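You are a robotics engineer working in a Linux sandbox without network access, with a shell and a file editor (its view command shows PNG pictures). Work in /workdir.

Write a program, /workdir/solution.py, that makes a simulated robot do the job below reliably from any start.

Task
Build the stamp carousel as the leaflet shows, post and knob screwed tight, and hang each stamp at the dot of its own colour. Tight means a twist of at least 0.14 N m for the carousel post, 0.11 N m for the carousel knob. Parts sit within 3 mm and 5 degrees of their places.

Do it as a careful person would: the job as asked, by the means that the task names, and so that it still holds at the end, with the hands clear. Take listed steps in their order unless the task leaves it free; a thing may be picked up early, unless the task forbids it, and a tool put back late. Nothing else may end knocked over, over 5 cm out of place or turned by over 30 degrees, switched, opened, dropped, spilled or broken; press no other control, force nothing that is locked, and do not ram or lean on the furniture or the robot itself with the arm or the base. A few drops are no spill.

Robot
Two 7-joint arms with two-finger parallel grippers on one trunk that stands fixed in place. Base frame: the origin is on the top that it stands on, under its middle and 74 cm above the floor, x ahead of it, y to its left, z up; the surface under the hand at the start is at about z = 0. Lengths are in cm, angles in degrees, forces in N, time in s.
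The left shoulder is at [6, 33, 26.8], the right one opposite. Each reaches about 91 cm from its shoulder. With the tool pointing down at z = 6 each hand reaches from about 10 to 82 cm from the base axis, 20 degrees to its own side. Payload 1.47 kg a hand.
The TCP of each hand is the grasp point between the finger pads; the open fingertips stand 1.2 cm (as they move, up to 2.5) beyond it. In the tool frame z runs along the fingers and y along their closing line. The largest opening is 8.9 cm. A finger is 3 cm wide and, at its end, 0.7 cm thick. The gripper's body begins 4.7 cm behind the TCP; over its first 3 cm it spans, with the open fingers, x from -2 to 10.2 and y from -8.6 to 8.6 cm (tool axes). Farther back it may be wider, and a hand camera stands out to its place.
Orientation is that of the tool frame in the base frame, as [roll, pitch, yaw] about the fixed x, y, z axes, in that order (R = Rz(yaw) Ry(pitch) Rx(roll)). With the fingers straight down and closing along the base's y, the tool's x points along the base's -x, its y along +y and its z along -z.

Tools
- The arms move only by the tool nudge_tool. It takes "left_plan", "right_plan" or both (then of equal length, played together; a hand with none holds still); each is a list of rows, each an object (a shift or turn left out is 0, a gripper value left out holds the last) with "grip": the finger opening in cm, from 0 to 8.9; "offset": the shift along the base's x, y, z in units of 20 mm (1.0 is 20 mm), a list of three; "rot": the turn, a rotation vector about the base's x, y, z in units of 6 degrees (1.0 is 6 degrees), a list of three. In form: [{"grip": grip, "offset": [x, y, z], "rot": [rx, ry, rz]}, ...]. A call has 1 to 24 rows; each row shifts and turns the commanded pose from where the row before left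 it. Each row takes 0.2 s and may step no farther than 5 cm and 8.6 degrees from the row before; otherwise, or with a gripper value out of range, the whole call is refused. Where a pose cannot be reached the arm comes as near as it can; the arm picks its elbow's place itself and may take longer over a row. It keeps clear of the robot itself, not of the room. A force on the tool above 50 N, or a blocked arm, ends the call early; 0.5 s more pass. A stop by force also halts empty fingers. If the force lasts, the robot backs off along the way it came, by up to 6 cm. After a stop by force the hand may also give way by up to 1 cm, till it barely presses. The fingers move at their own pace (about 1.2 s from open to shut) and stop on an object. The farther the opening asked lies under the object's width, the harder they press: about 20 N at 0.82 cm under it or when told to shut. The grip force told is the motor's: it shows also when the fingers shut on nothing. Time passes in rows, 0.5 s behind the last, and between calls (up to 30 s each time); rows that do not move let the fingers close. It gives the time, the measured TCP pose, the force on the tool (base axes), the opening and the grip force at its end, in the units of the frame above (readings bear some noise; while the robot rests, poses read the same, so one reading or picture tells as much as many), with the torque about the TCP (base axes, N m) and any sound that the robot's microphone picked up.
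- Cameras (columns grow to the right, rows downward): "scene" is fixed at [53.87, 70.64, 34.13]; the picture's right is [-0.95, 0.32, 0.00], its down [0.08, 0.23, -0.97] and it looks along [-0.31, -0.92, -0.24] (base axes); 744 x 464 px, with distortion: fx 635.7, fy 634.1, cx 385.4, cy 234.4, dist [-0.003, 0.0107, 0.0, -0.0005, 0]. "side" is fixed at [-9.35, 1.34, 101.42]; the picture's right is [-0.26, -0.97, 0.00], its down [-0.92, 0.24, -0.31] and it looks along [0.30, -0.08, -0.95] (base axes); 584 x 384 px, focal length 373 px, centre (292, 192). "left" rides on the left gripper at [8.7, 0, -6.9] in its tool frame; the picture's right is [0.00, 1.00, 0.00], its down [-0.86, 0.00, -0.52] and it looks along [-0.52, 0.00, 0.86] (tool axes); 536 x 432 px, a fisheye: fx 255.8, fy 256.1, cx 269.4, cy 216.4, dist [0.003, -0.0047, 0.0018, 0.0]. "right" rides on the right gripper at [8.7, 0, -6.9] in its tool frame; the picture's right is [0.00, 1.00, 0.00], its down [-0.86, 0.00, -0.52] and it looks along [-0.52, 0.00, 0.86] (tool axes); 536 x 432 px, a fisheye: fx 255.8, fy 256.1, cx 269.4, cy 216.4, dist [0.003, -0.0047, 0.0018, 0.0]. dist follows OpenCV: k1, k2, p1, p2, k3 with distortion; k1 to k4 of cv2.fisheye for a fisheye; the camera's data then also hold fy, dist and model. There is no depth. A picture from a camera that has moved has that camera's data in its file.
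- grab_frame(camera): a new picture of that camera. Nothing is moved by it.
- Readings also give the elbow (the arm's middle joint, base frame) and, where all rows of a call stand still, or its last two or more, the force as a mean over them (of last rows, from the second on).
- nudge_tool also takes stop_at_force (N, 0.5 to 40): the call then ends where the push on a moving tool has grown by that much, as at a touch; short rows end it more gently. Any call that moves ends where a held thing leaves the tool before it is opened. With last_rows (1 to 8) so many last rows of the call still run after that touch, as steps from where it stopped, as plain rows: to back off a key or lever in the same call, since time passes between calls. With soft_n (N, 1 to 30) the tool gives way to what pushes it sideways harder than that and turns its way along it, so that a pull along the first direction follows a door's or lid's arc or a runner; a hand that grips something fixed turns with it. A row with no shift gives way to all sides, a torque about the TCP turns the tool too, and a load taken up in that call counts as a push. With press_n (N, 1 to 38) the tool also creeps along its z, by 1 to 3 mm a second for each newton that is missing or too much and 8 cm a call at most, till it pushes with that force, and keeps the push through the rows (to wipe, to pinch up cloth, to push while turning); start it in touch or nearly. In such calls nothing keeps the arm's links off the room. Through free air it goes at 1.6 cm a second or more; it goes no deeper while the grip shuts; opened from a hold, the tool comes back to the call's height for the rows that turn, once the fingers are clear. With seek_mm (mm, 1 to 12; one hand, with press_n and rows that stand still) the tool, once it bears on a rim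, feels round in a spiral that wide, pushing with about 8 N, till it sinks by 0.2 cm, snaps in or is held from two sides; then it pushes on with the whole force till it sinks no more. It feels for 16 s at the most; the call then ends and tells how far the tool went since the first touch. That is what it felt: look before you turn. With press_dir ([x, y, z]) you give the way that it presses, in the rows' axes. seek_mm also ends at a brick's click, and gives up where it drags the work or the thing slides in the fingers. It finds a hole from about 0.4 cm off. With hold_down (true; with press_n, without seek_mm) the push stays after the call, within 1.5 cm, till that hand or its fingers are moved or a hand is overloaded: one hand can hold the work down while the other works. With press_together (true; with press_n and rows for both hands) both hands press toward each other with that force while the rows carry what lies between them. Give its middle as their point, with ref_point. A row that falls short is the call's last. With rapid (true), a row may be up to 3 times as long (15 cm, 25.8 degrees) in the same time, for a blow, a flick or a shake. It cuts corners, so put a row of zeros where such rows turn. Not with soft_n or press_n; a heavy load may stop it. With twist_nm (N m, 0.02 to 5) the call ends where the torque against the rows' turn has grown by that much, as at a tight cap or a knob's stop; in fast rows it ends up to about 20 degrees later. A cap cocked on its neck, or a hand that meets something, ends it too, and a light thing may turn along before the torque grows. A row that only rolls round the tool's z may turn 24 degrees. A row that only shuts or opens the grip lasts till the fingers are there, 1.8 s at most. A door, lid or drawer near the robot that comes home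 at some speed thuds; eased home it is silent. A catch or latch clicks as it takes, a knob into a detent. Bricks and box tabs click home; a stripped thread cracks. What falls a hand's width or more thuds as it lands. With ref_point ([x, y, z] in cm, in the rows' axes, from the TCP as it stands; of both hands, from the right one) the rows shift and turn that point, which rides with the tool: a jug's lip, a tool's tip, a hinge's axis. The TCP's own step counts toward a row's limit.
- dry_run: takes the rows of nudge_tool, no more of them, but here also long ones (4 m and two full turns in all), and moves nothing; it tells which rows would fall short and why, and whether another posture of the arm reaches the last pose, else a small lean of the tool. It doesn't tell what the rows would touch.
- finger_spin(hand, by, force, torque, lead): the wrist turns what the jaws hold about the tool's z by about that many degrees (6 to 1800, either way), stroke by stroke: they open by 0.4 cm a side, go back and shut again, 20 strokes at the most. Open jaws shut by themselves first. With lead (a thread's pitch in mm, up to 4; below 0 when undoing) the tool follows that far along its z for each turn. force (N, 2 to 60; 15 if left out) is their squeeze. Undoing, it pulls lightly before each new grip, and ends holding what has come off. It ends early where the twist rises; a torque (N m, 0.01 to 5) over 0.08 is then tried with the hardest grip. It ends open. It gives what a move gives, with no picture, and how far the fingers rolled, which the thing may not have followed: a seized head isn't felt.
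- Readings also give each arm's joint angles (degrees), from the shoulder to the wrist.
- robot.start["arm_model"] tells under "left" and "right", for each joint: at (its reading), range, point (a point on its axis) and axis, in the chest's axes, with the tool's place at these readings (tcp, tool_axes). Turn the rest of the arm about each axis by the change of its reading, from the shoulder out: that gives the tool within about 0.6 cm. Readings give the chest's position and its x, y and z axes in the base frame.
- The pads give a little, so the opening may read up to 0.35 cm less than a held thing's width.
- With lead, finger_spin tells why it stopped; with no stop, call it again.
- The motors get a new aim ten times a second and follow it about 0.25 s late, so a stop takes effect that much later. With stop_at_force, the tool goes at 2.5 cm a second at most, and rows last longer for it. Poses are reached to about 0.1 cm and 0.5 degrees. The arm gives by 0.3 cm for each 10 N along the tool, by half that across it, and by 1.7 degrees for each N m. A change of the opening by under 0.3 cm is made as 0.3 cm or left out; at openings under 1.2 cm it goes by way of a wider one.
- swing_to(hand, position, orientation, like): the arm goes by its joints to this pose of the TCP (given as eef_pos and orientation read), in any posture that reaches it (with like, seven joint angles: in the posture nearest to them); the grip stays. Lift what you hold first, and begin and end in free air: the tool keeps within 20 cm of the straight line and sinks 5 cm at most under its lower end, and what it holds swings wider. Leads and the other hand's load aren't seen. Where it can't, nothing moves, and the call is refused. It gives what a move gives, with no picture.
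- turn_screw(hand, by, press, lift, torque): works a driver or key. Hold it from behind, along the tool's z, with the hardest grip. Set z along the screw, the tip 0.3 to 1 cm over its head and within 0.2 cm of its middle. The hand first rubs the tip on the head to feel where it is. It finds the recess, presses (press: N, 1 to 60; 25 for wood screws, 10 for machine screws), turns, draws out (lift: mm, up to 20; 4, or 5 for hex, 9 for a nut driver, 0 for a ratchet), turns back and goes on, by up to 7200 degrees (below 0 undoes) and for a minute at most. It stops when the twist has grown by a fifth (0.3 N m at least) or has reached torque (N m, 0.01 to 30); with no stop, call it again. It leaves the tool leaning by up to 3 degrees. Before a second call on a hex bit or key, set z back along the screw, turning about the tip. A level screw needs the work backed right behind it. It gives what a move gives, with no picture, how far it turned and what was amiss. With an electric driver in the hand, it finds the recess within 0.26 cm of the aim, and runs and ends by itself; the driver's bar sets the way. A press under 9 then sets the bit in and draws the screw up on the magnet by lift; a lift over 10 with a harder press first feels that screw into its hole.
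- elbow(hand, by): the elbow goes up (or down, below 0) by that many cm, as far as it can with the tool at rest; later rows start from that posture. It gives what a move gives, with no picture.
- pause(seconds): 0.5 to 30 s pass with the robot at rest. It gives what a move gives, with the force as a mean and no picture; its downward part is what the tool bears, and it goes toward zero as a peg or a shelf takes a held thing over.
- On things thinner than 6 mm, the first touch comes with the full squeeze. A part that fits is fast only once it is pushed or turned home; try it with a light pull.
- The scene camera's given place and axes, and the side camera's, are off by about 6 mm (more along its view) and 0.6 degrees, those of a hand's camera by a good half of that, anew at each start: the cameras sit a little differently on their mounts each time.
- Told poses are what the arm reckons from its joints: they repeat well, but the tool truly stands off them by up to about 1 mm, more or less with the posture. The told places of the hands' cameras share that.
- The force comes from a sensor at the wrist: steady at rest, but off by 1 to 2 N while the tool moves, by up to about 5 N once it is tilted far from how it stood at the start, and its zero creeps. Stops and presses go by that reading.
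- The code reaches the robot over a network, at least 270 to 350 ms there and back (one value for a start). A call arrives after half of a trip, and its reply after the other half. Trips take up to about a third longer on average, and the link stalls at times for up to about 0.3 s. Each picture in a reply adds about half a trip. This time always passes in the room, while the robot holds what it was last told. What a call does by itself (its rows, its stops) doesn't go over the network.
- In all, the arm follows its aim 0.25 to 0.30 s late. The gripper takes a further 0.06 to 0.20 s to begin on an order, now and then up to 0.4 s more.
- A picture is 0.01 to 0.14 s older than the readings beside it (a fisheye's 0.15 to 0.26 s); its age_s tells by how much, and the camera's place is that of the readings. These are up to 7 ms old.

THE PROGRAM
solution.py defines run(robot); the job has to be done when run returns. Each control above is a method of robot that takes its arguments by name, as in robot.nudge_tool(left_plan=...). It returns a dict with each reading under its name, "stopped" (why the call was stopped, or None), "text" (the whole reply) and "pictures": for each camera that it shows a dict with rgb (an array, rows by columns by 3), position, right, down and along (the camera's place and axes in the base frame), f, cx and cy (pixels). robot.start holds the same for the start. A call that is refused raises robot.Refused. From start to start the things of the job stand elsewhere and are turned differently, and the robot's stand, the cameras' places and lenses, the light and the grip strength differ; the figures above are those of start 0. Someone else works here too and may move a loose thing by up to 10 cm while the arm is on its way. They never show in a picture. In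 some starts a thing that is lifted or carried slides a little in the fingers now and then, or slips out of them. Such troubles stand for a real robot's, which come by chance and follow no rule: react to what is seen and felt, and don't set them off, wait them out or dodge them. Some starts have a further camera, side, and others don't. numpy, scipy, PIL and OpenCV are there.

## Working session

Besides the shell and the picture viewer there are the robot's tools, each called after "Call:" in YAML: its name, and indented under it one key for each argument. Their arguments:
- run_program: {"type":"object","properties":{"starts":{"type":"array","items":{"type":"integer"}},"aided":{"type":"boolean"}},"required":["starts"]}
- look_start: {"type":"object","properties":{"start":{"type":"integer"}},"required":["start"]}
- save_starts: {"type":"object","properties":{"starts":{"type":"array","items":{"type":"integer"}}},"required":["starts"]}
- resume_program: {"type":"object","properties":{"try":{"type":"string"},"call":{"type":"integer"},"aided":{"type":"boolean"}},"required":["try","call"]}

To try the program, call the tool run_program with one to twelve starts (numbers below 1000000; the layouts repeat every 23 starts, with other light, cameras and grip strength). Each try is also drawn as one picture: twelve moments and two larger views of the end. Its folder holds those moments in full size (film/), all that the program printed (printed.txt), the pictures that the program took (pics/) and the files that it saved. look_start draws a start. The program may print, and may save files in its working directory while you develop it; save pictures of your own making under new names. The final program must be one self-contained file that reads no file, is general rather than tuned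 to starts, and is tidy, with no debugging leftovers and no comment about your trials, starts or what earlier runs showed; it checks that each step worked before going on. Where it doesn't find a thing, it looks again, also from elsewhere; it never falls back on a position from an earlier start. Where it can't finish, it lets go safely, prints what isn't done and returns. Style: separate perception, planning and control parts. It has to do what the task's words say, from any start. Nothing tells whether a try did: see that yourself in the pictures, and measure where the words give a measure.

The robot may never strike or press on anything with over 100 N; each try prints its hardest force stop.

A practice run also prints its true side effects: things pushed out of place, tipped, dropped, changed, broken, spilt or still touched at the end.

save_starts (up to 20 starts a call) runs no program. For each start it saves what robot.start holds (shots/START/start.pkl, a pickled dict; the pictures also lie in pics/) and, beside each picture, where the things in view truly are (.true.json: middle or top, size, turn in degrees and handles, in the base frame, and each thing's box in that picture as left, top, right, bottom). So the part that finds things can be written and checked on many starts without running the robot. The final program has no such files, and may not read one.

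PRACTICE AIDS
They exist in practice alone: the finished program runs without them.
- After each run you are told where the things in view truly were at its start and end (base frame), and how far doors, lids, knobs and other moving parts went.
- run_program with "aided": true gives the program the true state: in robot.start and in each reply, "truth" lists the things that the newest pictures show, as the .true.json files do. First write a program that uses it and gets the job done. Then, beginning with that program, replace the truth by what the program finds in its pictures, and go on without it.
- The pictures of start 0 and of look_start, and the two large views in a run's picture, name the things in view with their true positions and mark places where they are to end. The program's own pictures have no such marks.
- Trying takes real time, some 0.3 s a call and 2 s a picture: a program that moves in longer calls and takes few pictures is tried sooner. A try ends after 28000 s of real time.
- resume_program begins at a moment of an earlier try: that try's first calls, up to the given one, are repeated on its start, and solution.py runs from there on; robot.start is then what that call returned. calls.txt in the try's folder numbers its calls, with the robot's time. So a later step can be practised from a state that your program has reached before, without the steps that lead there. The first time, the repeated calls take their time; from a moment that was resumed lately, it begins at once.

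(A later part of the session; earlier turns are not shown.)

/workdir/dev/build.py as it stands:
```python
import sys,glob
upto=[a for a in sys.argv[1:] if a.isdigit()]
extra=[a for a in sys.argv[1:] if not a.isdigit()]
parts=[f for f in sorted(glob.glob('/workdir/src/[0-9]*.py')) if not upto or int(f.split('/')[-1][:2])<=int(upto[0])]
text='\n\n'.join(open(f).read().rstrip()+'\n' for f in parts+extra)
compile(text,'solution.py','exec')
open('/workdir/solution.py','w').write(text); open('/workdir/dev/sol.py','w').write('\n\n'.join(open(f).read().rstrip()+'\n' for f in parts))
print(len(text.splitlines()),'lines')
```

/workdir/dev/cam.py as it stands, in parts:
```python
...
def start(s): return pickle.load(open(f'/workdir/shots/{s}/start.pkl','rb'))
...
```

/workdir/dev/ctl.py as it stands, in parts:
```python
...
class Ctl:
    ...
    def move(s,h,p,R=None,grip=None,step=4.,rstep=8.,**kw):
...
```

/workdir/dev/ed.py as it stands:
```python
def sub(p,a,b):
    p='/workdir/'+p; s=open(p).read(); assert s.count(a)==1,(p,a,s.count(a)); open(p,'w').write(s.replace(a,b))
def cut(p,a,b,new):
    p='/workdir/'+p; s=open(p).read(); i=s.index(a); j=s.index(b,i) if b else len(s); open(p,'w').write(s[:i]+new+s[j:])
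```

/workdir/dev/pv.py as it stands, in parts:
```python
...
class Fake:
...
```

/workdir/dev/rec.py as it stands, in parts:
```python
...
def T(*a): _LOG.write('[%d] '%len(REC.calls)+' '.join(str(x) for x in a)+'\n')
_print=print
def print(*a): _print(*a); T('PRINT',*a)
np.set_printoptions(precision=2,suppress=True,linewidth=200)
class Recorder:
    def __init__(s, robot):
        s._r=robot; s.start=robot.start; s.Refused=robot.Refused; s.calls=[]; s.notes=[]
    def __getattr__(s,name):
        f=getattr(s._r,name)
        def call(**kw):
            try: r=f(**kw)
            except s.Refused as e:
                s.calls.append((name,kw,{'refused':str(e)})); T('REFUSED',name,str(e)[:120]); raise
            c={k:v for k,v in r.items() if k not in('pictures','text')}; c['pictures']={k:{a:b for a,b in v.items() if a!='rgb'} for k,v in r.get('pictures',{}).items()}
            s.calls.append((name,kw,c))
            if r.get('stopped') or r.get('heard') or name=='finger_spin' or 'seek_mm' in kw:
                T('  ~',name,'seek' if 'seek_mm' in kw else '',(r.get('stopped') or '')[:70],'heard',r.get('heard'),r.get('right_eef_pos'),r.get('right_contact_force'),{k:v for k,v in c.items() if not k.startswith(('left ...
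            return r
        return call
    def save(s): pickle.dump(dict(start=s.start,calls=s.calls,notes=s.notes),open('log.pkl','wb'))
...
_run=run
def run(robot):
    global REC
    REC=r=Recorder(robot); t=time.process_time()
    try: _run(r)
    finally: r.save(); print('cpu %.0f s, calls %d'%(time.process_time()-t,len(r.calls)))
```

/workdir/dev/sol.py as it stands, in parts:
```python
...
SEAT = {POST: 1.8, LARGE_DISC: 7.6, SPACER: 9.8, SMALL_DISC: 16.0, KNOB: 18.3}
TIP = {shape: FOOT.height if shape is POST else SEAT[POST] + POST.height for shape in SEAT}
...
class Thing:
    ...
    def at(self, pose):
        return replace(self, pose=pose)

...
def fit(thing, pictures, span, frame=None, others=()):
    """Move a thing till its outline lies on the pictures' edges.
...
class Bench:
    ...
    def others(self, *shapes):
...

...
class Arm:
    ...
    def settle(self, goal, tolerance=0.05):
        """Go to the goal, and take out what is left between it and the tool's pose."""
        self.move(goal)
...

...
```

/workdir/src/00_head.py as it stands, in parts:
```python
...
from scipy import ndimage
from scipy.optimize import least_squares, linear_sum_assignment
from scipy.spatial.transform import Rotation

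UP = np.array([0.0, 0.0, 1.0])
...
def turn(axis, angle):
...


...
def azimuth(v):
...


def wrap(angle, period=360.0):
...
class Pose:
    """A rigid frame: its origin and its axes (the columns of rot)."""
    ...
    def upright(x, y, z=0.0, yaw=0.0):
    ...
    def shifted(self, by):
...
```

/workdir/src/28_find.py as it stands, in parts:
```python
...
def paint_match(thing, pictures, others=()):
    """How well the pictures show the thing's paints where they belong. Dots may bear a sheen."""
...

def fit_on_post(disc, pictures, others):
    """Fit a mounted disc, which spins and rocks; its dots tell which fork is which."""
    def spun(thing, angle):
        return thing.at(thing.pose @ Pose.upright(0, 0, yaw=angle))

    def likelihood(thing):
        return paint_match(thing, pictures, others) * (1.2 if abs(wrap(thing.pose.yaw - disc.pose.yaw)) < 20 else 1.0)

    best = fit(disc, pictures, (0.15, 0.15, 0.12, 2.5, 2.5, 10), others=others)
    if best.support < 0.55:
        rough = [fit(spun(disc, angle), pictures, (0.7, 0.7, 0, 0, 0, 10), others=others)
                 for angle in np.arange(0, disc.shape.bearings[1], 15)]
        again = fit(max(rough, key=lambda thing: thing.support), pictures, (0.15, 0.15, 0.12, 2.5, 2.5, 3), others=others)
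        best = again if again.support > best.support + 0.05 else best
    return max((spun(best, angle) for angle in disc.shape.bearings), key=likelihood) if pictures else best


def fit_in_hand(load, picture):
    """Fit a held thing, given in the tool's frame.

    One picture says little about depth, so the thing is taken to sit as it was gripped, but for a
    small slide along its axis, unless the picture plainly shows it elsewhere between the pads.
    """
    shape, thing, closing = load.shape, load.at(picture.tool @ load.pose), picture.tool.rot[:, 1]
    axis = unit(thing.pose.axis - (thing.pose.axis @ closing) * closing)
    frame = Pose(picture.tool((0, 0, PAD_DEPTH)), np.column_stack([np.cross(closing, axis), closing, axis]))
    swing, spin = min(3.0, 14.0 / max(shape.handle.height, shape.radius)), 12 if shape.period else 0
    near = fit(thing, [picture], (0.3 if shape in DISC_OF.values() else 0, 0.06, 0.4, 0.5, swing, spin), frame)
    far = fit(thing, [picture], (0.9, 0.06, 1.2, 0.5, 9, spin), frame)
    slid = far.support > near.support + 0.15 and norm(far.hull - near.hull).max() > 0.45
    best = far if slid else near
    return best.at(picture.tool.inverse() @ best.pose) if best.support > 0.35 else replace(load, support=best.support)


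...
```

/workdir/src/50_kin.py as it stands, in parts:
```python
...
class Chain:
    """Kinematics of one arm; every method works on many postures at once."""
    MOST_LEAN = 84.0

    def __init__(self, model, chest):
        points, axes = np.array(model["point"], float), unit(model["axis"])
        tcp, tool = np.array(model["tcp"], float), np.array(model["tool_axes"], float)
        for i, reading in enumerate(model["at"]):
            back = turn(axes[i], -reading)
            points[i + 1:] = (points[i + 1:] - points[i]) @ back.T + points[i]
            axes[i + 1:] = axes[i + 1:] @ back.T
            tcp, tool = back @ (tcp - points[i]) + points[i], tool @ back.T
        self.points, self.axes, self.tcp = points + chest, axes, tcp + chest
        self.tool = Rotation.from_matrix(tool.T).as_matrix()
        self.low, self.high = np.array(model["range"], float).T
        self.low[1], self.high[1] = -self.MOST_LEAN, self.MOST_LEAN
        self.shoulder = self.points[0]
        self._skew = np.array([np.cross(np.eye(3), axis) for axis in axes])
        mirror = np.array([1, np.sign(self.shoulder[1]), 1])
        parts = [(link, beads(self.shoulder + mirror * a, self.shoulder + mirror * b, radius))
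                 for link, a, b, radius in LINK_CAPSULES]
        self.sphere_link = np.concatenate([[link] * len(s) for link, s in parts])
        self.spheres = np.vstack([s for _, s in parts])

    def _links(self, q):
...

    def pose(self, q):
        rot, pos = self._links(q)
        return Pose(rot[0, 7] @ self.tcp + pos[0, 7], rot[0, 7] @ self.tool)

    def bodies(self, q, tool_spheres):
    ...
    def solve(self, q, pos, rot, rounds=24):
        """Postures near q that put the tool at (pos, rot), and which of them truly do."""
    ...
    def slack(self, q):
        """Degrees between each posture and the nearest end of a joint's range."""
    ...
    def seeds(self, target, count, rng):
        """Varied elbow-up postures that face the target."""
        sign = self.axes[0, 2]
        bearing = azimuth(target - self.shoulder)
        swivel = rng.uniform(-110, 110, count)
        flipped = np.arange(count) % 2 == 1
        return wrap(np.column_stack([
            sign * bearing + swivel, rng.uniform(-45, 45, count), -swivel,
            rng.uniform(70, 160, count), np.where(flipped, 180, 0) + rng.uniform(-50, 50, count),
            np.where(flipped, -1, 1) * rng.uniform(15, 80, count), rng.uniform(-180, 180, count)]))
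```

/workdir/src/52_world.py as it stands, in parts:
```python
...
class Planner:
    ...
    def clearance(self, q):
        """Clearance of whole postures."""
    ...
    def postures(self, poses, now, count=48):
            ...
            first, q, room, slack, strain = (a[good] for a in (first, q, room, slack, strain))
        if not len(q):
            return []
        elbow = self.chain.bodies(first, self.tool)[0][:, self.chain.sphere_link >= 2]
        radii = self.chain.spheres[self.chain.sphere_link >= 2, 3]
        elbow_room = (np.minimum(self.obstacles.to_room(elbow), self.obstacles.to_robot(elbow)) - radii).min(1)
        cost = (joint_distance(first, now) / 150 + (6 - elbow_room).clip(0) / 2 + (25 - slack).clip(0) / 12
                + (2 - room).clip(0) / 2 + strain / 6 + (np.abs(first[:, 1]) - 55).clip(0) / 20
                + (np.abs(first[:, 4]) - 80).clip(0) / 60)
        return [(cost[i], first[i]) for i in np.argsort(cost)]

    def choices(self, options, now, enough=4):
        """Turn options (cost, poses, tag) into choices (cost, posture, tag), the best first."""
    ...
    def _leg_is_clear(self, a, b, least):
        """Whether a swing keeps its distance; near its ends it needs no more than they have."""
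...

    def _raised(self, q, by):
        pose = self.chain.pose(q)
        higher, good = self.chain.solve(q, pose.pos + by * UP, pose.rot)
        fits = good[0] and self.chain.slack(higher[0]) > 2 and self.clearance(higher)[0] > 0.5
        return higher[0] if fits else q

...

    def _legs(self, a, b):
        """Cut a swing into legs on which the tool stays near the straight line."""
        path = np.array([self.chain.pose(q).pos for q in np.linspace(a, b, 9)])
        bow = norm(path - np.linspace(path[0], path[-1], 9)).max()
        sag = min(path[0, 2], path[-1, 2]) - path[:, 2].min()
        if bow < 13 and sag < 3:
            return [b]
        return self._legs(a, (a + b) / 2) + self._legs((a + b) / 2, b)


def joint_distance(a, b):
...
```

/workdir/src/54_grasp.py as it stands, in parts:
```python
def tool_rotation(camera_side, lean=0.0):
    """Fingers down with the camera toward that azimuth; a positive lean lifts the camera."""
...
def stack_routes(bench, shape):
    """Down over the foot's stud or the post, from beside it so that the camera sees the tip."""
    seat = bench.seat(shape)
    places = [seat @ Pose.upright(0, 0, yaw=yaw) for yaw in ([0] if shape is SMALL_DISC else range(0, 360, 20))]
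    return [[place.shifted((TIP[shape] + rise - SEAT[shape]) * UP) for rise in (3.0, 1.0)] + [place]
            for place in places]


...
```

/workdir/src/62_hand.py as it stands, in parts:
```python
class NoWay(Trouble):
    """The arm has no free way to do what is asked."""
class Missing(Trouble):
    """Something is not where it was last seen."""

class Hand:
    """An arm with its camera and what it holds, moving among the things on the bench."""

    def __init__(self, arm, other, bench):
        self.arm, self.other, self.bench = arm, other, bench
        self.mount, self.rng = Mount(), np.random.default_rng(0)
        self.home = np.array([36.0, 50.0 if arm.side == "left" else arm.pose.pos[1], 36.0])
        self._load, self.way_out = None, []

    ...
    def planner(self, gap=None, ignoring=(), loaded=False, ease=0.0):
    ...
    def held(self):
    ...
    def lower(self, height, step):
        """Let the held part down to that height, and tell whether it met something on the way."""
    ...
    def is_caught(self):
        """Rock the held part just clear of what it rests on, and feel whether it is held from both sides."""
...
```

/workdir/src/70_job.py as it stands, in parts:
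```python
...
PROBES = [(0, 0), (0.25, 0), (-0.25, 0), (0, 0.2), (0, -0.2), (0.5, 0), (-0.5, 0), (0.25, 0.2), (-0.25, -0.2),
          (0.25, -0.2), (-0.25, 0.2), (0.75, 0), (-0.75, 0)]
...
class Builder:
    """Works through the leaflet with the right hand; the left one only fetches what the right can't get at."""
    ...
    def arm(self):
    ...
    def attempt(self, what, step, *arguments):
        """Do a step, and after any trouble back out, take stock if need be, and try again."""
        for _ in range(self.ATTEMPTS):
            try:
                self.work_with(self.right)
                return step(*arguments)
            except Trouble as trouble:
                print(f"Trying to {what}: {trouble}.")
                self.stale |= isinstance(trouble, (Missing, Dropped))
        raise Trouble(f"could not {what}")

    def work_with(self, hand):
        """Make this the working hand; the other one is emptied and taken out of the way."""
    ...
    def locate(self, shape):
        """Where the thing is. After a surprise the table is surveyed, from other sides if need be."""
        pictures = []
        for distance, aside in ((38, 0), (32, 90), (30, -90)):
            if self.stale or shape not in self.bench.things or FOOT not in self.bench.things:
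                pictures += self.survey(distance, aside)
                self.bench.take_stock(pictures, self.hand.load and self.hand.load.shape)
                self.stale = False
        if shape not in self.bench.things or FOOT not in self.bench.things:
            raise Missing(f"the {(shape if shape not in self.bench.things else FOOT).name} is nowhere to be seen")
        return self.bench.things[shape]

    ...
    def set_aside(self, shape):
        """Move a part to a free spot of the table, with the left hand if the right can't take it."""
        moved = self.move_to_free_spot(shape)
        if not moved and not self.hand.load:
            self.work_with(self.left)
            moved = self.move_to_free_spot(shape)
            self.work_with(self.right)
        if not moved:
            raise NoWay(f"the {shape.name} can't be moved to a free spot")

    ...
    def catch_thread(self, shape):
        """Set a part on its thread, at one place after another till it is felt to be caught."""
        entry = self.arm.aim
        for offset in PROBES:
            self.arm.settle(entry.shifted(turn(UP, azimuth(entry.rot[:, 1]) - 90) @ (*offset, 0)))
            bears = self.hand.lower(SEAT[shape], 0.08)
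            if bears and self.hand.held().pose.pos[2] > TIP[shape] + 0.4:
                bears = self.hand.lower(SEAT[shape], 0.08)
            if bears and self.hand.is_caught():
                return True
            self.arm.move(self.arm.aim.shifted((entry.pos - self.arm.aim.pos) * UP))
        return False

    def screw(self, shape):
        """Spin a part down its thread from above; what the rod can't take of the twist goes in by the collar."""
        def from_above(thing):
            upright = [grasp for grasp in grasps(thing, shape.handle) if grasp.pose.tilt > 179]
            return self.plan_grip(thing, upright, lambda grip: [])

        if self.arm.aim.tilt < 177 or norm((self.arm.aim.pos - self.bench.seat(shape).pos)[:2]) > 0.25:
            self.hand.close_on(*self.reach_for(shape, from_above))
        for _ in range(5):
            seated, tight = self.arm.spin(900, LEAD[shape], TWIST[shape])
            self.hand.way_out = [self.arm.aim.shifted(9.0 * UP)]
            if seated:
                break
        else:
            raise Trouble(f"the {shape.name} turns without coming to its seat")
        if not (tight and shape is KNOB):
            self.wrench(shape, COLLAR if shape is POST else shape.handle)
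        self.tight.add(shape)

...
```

```bash
cd /workdir && cat > dev/e.py <<'EOF'
from ed import *
K='src/50_kin.py'
sub(K,'''    MOST_LEAN = 84.0
''','''    # The share of the joints' ranges in which the elbow is up and the wrist is not turned over.
    EASY_RANGES = [(-180, 180), (-84, 84), (-180, 180), (0, 180), (-135, 135), (-50, 150), (-180, 180)]
''')
sub(K,'''        self.low, self.high = np.array(model["range"], float).T
        self.low[1], self.high[1] = -self.MOST_LEAN, self.MOST_LEAN
''','''        self.low, self.high = np.clip(np.transpose(model["range"]), *np.transpose(self.EASY_RANGES))
''')
sub(K,'''    def pose(self, q):
        rot, pos = self._links(q)
        return Pose(rot[0, 7] @ self.tcp + pos[0, 7], rot[0, 7] @ self.tool)
''','''    def tools(self, q):
        """The tool's positions and axes."""
        rot, pos = self._links(q)
        return rot[:, 7] @ self.tcp + pos[:, 7], rot[:, 7] @ self.tool

    def pose(self, q):
        return Pose(*(column[0] for column in self.tools(q)))
''')
cut(K,'        flipped = ',None,'''        others = rng.uniform((-45, 70, -50, 15, -180), (45, 160, 50, 80, 180), (count, 5))
        return wrap(np.column_stack([sign * bearing + swivel, others[:, 0], -swivel, others[:, 1:]]))
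''')
W='src/52_world.py'
cut(W,'    def _raised','    def _legs','''    def _stopovers(self, start, goal, least, count):
        """Postures round those between start and goal, with the tool a little higher and to any side."""
        rng = self.rng
        seeds = start + rng.uniform(-0.4, 1.4, (4 * count, 1)).clip(0, 1) * (goal - start)
        spread = rng.uniform(0.2, 1.0, (4 * count, 1))
        seeds[:, 6] += rng.normal(0, 50, 4 * count) * spread[:, 0] ** 2
        pos, rot = self.chain.tools(seeds)
        q, good = self.chain.solve(seeds + spread * rng.normal(0, 15, seeds.shape),
                                   pos + spread * rng.uniform((-22, -22, -4), (22, 22, 24), pos.shape), rot, 10)
        q = q[good & (self.chain.slack(q) > self.JOINT_MARGIN) & (np.abs(q[:, (1, 5)]) > (3, 12)).all(1)]
        return q[self.clearance(q) > least + 1][:count] if len(q) else q

    def way(self, start, goal, least=2.0):
        """Postures to swing through from start to goal, or None. Short and low ways are preferred."""
        if self._leg_is_clear(start, goal, least):
            return self._legs(start, goal)
        nodes = np.vstack([start, goal, self._stopovers(start, goal, least, 90)])
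        heights = self.chain.tools(nodes)[0][:, 2]
        costs = joint_distance(nodes[:, None], nodes) + heights[:, None] + heights
        is_clear = functools.cache(lambda i, j: self._leg_is_clear(nodes[i], nodes[j], least))
        for _ in range(500):
            route, following = [0], dijkstra(costs, indices=1, return_predecessors=True)[1]
            if following[0] < 0:
                break
            while route[-1] != 1:
                route.append(following[route[-1]])
            legs = list(zip(route, route[1:]))
            blocked = next((leg for leg in legs if not is_clear(*leg)), None)
            if not blocked:
                return [stop for i, j in legs for stop in self._legs(nodes[i], nodes[j])]
            costs[blocked] = costs[blocked[::-1]] = np.inf
        return None

''')
sub(W,'if bow < 13 and sag < 3','if bow < 10 and sag < 2')
sub(W,'''                + (np.abs(first[:, 4]) - 80).clip(0) / 60)''','''                + (np.abs(first[:, 4]) - 80).clip(0) / 60 + (20 - first[:, 5]).clip(0, 20) / 15)''')
sub('src/00_head.py','from scipy.optimize import least_squares, linear_sum_assignment\n','from scipy.sparse.csgraph import dijkstra\n')
sub('src/62_hand.py','arm.pose.pos[1], 36.0])','arm.pose.pos[1], 38.0])')
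# fork identity
cut('src/28_find.py','def fit_on_post','def fit_in_hand','''def fit_on_post(disc, pictures, others):
    """Fit a mounted disc, which spins and rocks.

    Its dots tell which fork is which, but only pictures from several sides show them reliably;
    with fewer, the disc is taken to have turned as little as may be.
    """
    def spun(thing, angle):
        return thing.at(thing.pose @ Pose.upright(0, 0, yaw=angle))

    best = fit(disc, pictures, (0.15, 0.15, 0.12, 2.5, 2.5, 10), others=others)
    if best.support < 0.55:
        rough = max((fit(spun(disc, angle), pictures, (0.7, 0.7, 0, 0, 0, 10), others=others)
                     for angle in np.arange(0, disc.shape.bearings[1], 15)), key=lambda thing: thing.support)
        again = fit(rough, pictures, (0.15, 0.15, 0.12, 2.5, 2.5, 3), others=others)
        best = again if again.support > best.support + 0.05 else best
    alike = [spun(best, angle) for angle in disc.shape.bearings]
    if len(pictures) > 3:
        return max(alike, key=lambda thing: paint_match(thing, pictures, others))
    return min(alike, key=lambda thing: abs(wrap(thing.pose.yaw - disc.pose.yaw)))


''')
sub('src/62_hand.py','class Hand:','''class Hopeless(Trouble):
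    """Trying again at once would not help."""


class Hand:''')
J='src/70_job.py'
sub(J,'''                self.stale |= isinstance(trouble, (Missing, Dropped))
''','''                self.stale |= isinstance(trouble, (Missing, Dropped))
                if isinstance(trouble, Hopeless):
                    break
''')
sub(J,'raise Missing(f"the {(shape if','raise Hopeless(f"the {(shape if')
sub(J,'''raise NoWay(f"the {shape.name} can't be moved''','''raise Hopeless(f"the {shape.name} can't be moved''')
sub('src/54_grasp.py','for rise in (3.0, 1.0)]','for rise in (3.2, 2.6)]')
cut(J,'        entry = self.arm.aim\n        for offset in PROBES','    def screw','''        entry, height = self.arm.aim, 0.0
        for offset in PROBES:
            self.arm.settle(entry.shifted(turn(UP, azimuth(entry.rot[:, 1]) - 90) @ (*offset, height)))
            bears = self.hand.lower(SEAT[shape], 0.08)
            if bears and self.hand.held().pose.pos[2] > TIP[shape] + 0.4:
                bears = self.hand.lower(SEAT[shape], 0.08)
            if bears and self.hand.is_caught():
                return True
            self.arm.move(self.arm.aim.shifted(1.3 * UP))
            height = self.arm.aim.pos[2] - entry.pos[2]
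        return False

''')
sub('dev/rec.py','''            try: r=f(**kw)
''','''            if len(s.calls)>LIMIT: raise RuntimeError('call budget')
            try: r=f(**kw)
''')
sub('dev/rec.py','class Recorder:','LIMIT=1100\nclass Recorder:')
sub('dev/rec.py','''    try: _run(r)
''','''    try: _run(r)
    except RuntimeError as e: print(e)
''')
sub('dev/rec.py','def print(*a): _print(*a); T(\'PRINT\',*a)','''_said=[]
def print(*a):
    if _said.count(a)<1: _print(*a)
    _said.append(a); T('PRINT',*a)''')
sub('dev/rec.py','''            if r.get('stopped') or''','''            if name=='swing_to' and not r.get('stopped') and np.abs(np.array(r[kw['hand']+'_joint angles'])-kw['like']).max()>15: T('DEVIATED',np.round(kw['like']),r[kw['hand']+'_joint angles'])
            if r.get('stopped') or''')
EOF
python3 dev/e.py && python3 dev/build.py dev/rec.py && cd dev && cat > t_park.py <<'EOF'
from pv import *
for s in range(23):
    b=Builder(Fake(start(s))); H=b.left; t=time.time(); pl=H.planner()
    ch=pl.choices([(0.0,[Pose(H.home-(back,0,0),tool_rotation(side))],None) for back in (6,0) for side in (180,225,135)],H.arm.joints)
    print(s,len(ch),[(w and len(w)) for c in ch[:2] for w in [pl.way(H.arm.joints,c[1])]],end=' | ')
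EOF
python3 t_park.py; (timeout 550 python3 t_plan.py 0 6 r > /tmp/a.txt 2>&1 & timeout 550 python3 t_plan.py 6 13 > /tmp/b.txt 2>&1; wait; cat /tmp/a.txt /tmp/b.txt | tr '|' '\n' | grep -E "^[0-9]|None|NONE|way[5-9]|False|Error|line" | tr '\n' '|')
```

```text
2343 lines
0 8 [None, None] | 1 8 [1, 1] | 2 8 [1, 1] | 3 8 [1, 1] | 4 8 [1, 1] | 5 8 [1, 1] | 6 8 [1, 1] | 7 8 [None, None] | 8 8 [None, None] | 9 8 [1, 1] | 10 8 [1, 1] | 11 8 [2, 2] | 12 8 [2, 2] | 13 8 [None, None] | 14 8 [None, None] | 15 8 [2, 2] | 16 8 [None, None] | 17 8 [None, None] | 18 8 [1, 1] | 19 8 [2, 2] | 20 8 [2, 2] | 21 8 [1, 1] | 22 8 [2, 2] | 0 39s aside: | kno -90/0 4.6 wayNone 7s | grey  NONE at [8. 1.] d34 wall 54 -> 135/-55s | re:purpl NONE at [ 30. -14.] d31 wall 38 -> NEVER |1 25s aside: | pin 0/0 3.0 wayNone 4s |2 33s aside: | kno 180/0 2.2 wayNone 5s | bro 180/0 3.3 wayNone 3s | gre -165/-20 4.5 wayNone 6s |3 42s aside: | purpl NONE at [ 21. -35.] d15 wall 29 -> 0/-20 | whi 120/40 8.4 wayNone 5s | bla 165/0 3.6 wayNone 5s | green NONE at [ 21. -43.] d18 wall 21 -> 180/-20 | knob NONE at [ 21. -29.] d16 wall 36 -> NEVER | bro 0/0 3.7 wayNone 5s | grey  NONE at [  9. -21.] d13 wall 43 -> 0/-40 | re:purpl NONE at [ 27. -25.] d23 wall 39 -> NEVER | re:bla 0/-20s 7.1 wayNone 4s |4 29s aside: | re:purpl NONE at [ 30. -21.] d27 wall 43 -> NEVER |5 30s collar 105/-46 1.3 | pin -15/0 6.5 wayNone 9s |6 27s aside: | brown NONE at [ 14. -28.] d9 wall 20 -> -150/-55 |7 35s aside: | whi 15/-55 10.5 wayNone 2s | bla 165/0 4.4 wayNone 2s |8 30s aside:spa 165/-20 5.0 1s | bro 180/-20 5.3 wayNone 4s | pin 15/-55 6.9 wayNone 3s|9 42s aside: | kno -45/40 7.7 wayNone 7s | bro 180/0 4.8 wayNone 5s | gre -30/0 3.9 wayNone 5s | pin 0/-40 7.4 wayNone 3s|11 32s aside: |15 34s aside: |18 31s aside: | yel 165/0 4.8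 wayNone 5s |
```

```bash
cd /workdir && wc -l src/* && cat src/50_kin.py src/52_world.py
```

```text
   103 src/00_head.py
   124 src/08_solids.py
   165 src/10_kit.py
    63 src/12_robot.py
    90 src/20_camera.py
    78 src/22_room.py
   122 src/24_fit.py
    23 src/26_calib.py
   222 src/28_find.py
   124 src/30_bench.py
    85 src/50_kin.py
   197 src/52_world.py
   162 src/54_grasp.py
   128 src/60_arm.py
   128 src/62_hand.py
   413 src/70_job.py
  2227 total
# =============================================================================
# Planning
# =============================================================================

class Chain:
    """Kinematics of one arm; every method works on many postures at once."""
    # The share of the joints' ranges in which the elbow is up and the wrist is not turned over.
    EASY_RANGES = [(-180, 180), (-84, 84), (-180, 180), (0, 180), (-135, 135), (-50, 150), (-180, 180)]

    def __init__(self, model, chest):
        points, axes = np.array(model["point"], float), unit(model["axis"])
        tcp, tool = np.array(model["tcp"], float), np.array(model["tool_axes"], float)
        for i, reading in enumerate(model["at"]):
            back = turn(axes[i], -reading)
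            points[i + 1:] = (points[i + 1:] - points[i]) @ back.T + points[i]
            axes[i + 1:] = axes[i + 1:] @ back.T
            tcp, tool = back @ (tcp - points[i]) + points[i], tool @ back.T
        self.points, self.axes, self.tcp = points + chest, axes, tcp + chest
        self.tool = Rotation.from_matrix(tool.T).as_matrix()
        self.low, self.high = np.clip(np.transpose(model["range"]), *np.transpose(self.EASY_RANGES))
        self.shoulder = self.points[0]
        self._skew = np.array([np.cross(np.eye(3), axis) for axis in axes])
        mirror = np.array([1, np.sign(self.shoulder[1]), 1])
        parts = [(link, beads(self.shoulder + mirror * a, self.shoulder + mirror * b, radius))
                 for link, a, b, radius in LINK_CAPSULES]
        self.sphere_link = np.concatenate([[link] * len(s) for link, s in parts])
        self.spheres = np.vstack([s for _, s in parts])

    def _links(self, q):
        q = np.radians(np.atleast_2d(q))
        rot, pos = np.empty((len(q), 8, 3, 3)), np.zeros((len(q), 8, 3))
        rot[:, 0] = np.eye(3)
        for i, k in enumerate(self._skew):
            a = q[:, i, None, None]
            rot[:, i + 1] = rot[:, i] @ (np.eye(3) + np.sin(a) * k + (1 - np.cos(a)) * (k @ k))
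            pos[:, i + 1] = pos[:, i] + (rot[:, i] - rot[:, i + 1]) @ self.points[i]
        return rot, pos

    def tools(self, q):
        """The tool's positions and axes."""
        rot, pos = self._links(q)
        return rot[:, 7] @ self.tcp + pos[:, 7], rot[:, 7] @ self.tool

    def pose(self, q):
        return Pose(*(column[0] for column in self.tools(q)))

    def bodies(self, q, tool_spheres):
        """Centres of the links' spheres and of the tool's spheres."""
        rot, pos = self._links(q)
        link = self.sphere_link
        arm = np.einsum("nkij,kj->nki", rot[:, link], self.spheres[:, :3]) + pos[:, link]
        local = tool_spheres[:, :3] @ self.tool.T + self.tcp
        return arm, local @ rot[:, 7].transpose(0, 2, 1) + pos[:, 7, None]

    def solve(self, q, pos, rot, rounds=24):
        """Postures near q that put the tool at (pos, rot), and which of them truly do."""
        q, lever = np.array(np.atleast_2d(q), float), 20.0
        for left in range(rounds, -1, -1):
            link_rot, link_pos = self._links(q)
            tcp = link_rot[:, 7] @ self.tcp + link_pos[:, 7]
            off = rot @ (link_rot[:, 7] @ self.tool).transpose(0, 2, 1)
            twist = Rotation.from_matrix(off).as_rotvec()
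            error = np.hstack([pos - tcp, lever * twist])
            if left == 0 or norm(error).max() < 0.01:
                break
            axes = np.einsum("nkij,kj->nki", link_rot[:, :7], self.axes)
            pivots = np.einsum("nkij,kj->nki", link_rot[:, :7], self.points) + link_pos[:, :7]
            jac = np.concatenate([np.cross(axes, tcp[:, None] - pivots), lever * axes], 2)
            gram = jac.transpose(0, 2, 1) @ jac + 0.5 * np.eye(6)
            step = (jac @ np.linalg.solve(gram, error[..., None]))[..., 0]
            step *= np.minimum(1, 0.6 / np.abs(step).max(1, keepdims=True).clip(1e-9))
            q = wrap(q + np.degrees(step))
        return q, norm(error) < 0.05

    def slack(self, q):
        """Degrees between each posture and the nearest end of a joint's range."""
        return np.minimum(q - self.low, self.high - q).min(-1)

    def seeds(self, target, count, rng):
        """Varied elbow-up postures that face the target."""
        sign = self.axes[0, 2]
        bearing = azimuth(target - self.shoulder)
        swivel = rng.uniform(-110, 110, count)
        others = rng.uniform((-45, 70, -50, 15, -180), (45, 160, 50, 80, 180), (count, 5))
        return wrap(np.column_stack([sign * bearing + swivel, others[:, 0], -swivel, others[:, 1:]]))
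class Obstacles:
    """Distances from points to the room, to the rest of the robot and to what stands on the table."""
    TALLEST, UNSEEN = 21.0, 19.0

    def __init__(self, bench, robot, ignoring=()):
        self.room, self.clutter = bench.room, bench.clutter
        self.barrels = barrels_of(bench.others(*ignoring))
        self.spheres = robot

    def to_room(self, points):
        return self.room.distance(points)

    def to_robot(self, points):
        return sphere_distance(points, self.spheres)

    def to_things(self, points):
        """Before the table has been surveyed, all space near it counts as taken."""
        if not self.clutter:
            return points[..., 2] - self.UNSEEN
        distance = points[..., 2] - self.TALLEST
        low = distance < 9.0
        distance[low] = np.minimum(barrel_distance(points[low], self.barrels), self.clutter.distance(points[low]) - 0.5)
        return distance


def sphere_distance(points, spheres):
    """Distance from each point to the nearest of the spheres."""
    squared = (points ** 2).sum(-1)[..., None] - 2 * points @ spheres[:, :3].T + (spheres[:, :3] ** 2).sum(1)
    return (np.sqrt(squared.clip(0)) - spheres[:, 3]).min(-1)


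class Planner:
    """Finds postures and ways for one arm among given obstacles.

    All clearances are counted beyond the margins below, so zero is just acceptable. The margins
    are eased by a share for a move that was already planned once and may now be a little different.
    """
    ROOM_MARGIN = 1.5
    ROBOT_MARGIN = 0.8
    THING_MARGIN = 0.3
    OWN_MARGIN = 2.4
    JOINT_MARGIN = 7.0

    def __init__(self, chain, obstacles, tool_spheres, rng, ease=0.0):
        self.chain, self.obstacles, self.tool, self.rng = chain, obstacles, tool_spheres, rng
        self.strictness = 1.0 - ease

    def _outer_clearance(self, centres, radii):
        return (np.minimum.reduce([self.obstacles.to_things(centres) - self.THING_MARGIN * self.strictness,
                                   self.obstacles.to_room(centres) - self.ROOM_MARGIN * self.strictness,
                                   self.obstacles.to_robot(centres) - self.ROBOT_MARGIN * self.strictness])
                - radii).min(-1)

    def _over_table(self, centres):
        """The fingers may come right down to the table; the rest of the hand keeps off it."""
        radii = self.tool[:, 3]
        return (centres[..., 2] - radii + np.where(radii < 0.6, 1.5, -0.5)).min(-1)

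    def tool_clearance(self, poses):
        """Clearance of the hand alone on straight moves through the poses, which needs no posture."""
        centres = np.array([pose(self.tool[:, :3]) for pose, _ in walk(poses)])
        column = self.chain.spheres[self.chain.sphere_link == 0]
        own = (sphere_distance(centres, column) - self.tool[:, 3]).min() - self.OWN_MARGIN
        return min(own, self._outer_clearance(centres, self.tool[:, 3]).min(), self._over_table(centres).min())

    def clearance(self, q):
        """Clearance of whole postures."""
        link, radii = self.chain.sphere_link, self.chain.spheres[:, 3]
        arm, tool = self.chain.bodies(q, self.tool)
        moving = link >= 2
        result = np.minimum.reduce([
            self._outer_clearance(arm[:, moving], radii[moving]), (arm[..., 2] - radii)[:, moving].min(1) - 1.0,
            self._outer_clearance(tool, self.tool[:, 3]), (tool[..., 2] - self.tool[:, 3]).min(1) + 0.3])
        margins = np.where(link <= 2, self.OWN_MARGIN, self.ROBOT_MARGIN)
        for near, far, far_radii in ((link <= 4, tool, self.tool[:, 3]),
                                     (link <= 2, arm[:, link >= 5], radii[link >= 5])):
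            a = arm[:, near]
            squared = ((a ** 2).sum(-1)[:, :, None] + (far ** 2).sum(-1)[:, None]
                       - 2 * a @ far.transpose(0, 2, 1))
            apart = np.sqrt(squared.clip(0)) - (radii + margins)[near, None] - far_radii
            result = np.minimum(result, apart.min((1, 2)))
        return result

    def postures(self, poses, now, count=48):
        """Postures for poses[0] from which the tool can go straight on through the other poses.

        Returns (cost, posture) pairs, the best first.
        """
        q = np.vstack([now, self.chain.seeds(poses[0].pos, count, self.rng)])
        first, good = self.chain.solve(q, poses[0].pos, poses[0].rot)
        least_slack = self.JOINT_MARGIN * self.strictness
        first = first[good & (self.chain.slack(first) > least_slack)]
        q, room, slack = first, np.full(len(first), 5.0), self.chain.slack(first)
        strain = np.zeros(len(first))
        for pose, length in walk(poses):
            if not len(q):
                return []
            before = q
            q, good = self.chain.solve(q, pose.pos, pose.rot, rounds=6)
            room = np.minimum(room, self.clearance(q))
            slack = np.minimum(slack, self.chain.slack(q))
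            strain = np.maximum(strain, np.abs(q - before).max(1) / max(length, 1.0))
            good &= (room > 0) & (slack > least_slack) & (strain * self.strictness < 9.0)
            first, q, room, slack, strain = (a[good] for a in (first, q, room, slack, strain))
        if not len(q):
            return []
        elbow = self.chain.bodies(first, self.tool)[0][:, self.chain.sphere_link >= 2]
        radii = self.chain.spheres[self.chain.sphere_link >= 2, 3]
        elbow_room = (np.minimum(self.obstacles.to_room(elbow), self.obstacles.to_robot(elbow)) - radii).min(1)
        cost = (joint_distance(first, now) / 150 + (6 - elbow_room).clip(0) / 2 + (25 - slack).clip(0) / 12
                + (2 - room).clip(0) / 2 + strain / 6 + (np.abs(first[:, 1]) - 55).clip(0) / 20
                + (np.abs(first[:, 4]) - 80).clip(0) / 60 + (20 - first[:, 5]).clip(0, 20) / 15)
        return [(cost[i], first[i]) for i in np.argsort(cost)]

    def choices(self, options, now, enough=4):
        """Turn options (cost, poses, tag) into choices (cost, posture, tag), the best first."""
        weighed, found = [], []
        for cost, poses, tag in options:
            room = self.tool_clearance(poses)
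            if room > 0:
                turning = norm(rotvec(poses[0].rot @ self.chain.pose(now).rot.T))
                weighed.append((cost + max(1.5 - room, 0) + turning / 500, cost, poses, tag))
        for _, cost, poses, tag in sorted(weighed, key=lambda option: option[0]):
            found += [(cost + effort, posture, tag) for effort, posture in self.postures(poses, now)[:2]]
            if len(found) >= 2 * enough:
                break
        return sorted(found, key=lambda choice: choice[0])

    def _leg_is_clear(self, a, b, least):
        """Whether a swing keeps its distance; near its ends it needs no more than they have."""
        count = int(joint_distance(a, b) / 2.0) + 3
        q = np.linspace(a, b, count)
        clear = self.clearance(q)
        travelled = np.linspace(0, joint_distance(a, b), count)
        wanted = np.minimum.reduce([np.full(count, least), clear[0] - 0.2 + travelled / 12,
                                    clear[-1] - 0.2 + travelled[::-1] / 12])
        return bool((clear >= wanted).all())

    def _stopovers(self, start, goal, least, count):
        """Postures round those between start and goal, with the tool a little higher and to any side."""
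        rng = self.rng
        seeds = start + rng.uniform(-0.4, 1.4, (4 * count, 1)).clip(0, 1) * (goal - start)
        spread = rng.uniform(0.2, 1.0, (4 * count, 1))
        seeds[:, 6] += rng.normal(0, 50, 4 * count) * spread[:, 0] ** 2
        pos, rot = self.chain.tools(seeds)
        q, good = self.chain.solve(seeds + spread * rng.normal(0, 15, seeds.shape),
                                   pos + spread * rng.uniform((-22, -22, -4), (22, 22, 24), pos.shape), rot, 10)
        q = q[good & (self.chain.slack(q) > self.JOINT_MARGIN) & (np.abs(q[:, (1, 5)]) > (3, 12)).all(1)]
        return q[self.clearance(q) > least + 1][:count] if len(q) else q

    def way(self, start, goal, least=2.0):
        """Postures to swing through from start to goal, or None. Short and low ways are preferred."""
        if self._leg_is_clear(start, goal, least):
            return self._legs(start, goal)
        nodes = np.vstack([start, goal, self._stopovers(start, goal, least, 90)])
        heights = self.chain.tools(nodes)[0][:, 2]
        costs = joint_distance(nodes[:, None], nodes) + heights[:, None] + heights
        is_clear = functools.cache(lambda i, j: self._leg_is_clear(nodes[i], nodes[j], least))
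        for _ in range(500):
            route, following = [0], dijkstra(costs, indices=1, return_predecessors=True)[1]
            if following[0] < 0:
                break
            while route[-1] != 1:
                route.append(following[route[-1]])
            legs = list(zip(route, route[1:]))
            blocked = next((leg for leg in legs if not is_clear(*leg)), None)
            if not blocked:
                return [stop for i, j in legs for stop in self._legs(nodes[i], nodes[j])]
            costs[blocked] = costs[blocked[::-1]] = np.inf
        return None

    def _legs(self, a, b):
        """Cut a swing into legs on which the tool stays near the straight line."""
        path = np.array([self.chain.pose(q).pos for q in np.linspace(a, b, 9)])
        bow = norm(path - np.linspace(path[0], path[-1], 9)).max()
        sag = min(path[0, 2], path[-1, 2]) - path[:, 2].min()
        if bow < 10 and sag < 2:
            return [b]
        return self._legs(a, (a + b) / 2) + self._legs((a + b) / 2, b)


def joint_distance(a, b):
    return norm((a - b) * np.array([1.0, 1.0, 0.8, 0.9, 0.6, 0.6, 0.3]))


def pose_distance(a, b):
    """Length of a straight move, with six degrees counted as one centimetre."""
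    return max(norm(a.pos - b.pos), norm(rotvec(a.rot @ b.rot.T)) / 6)


def walk(poses, spacing=2.5):
    """Closely spaced poses along straight moves, each with the length of its step."""
    yield poses[0], 0.0
    for a, b in zip(poses, poses[1:]):
        count = max(1, int(np.ceil(pose_distance(a, b) / spacing)))
        for i in range(1, count + 1):
            yield a.toward(b, i / count), pose_distance(a, b) / count
```

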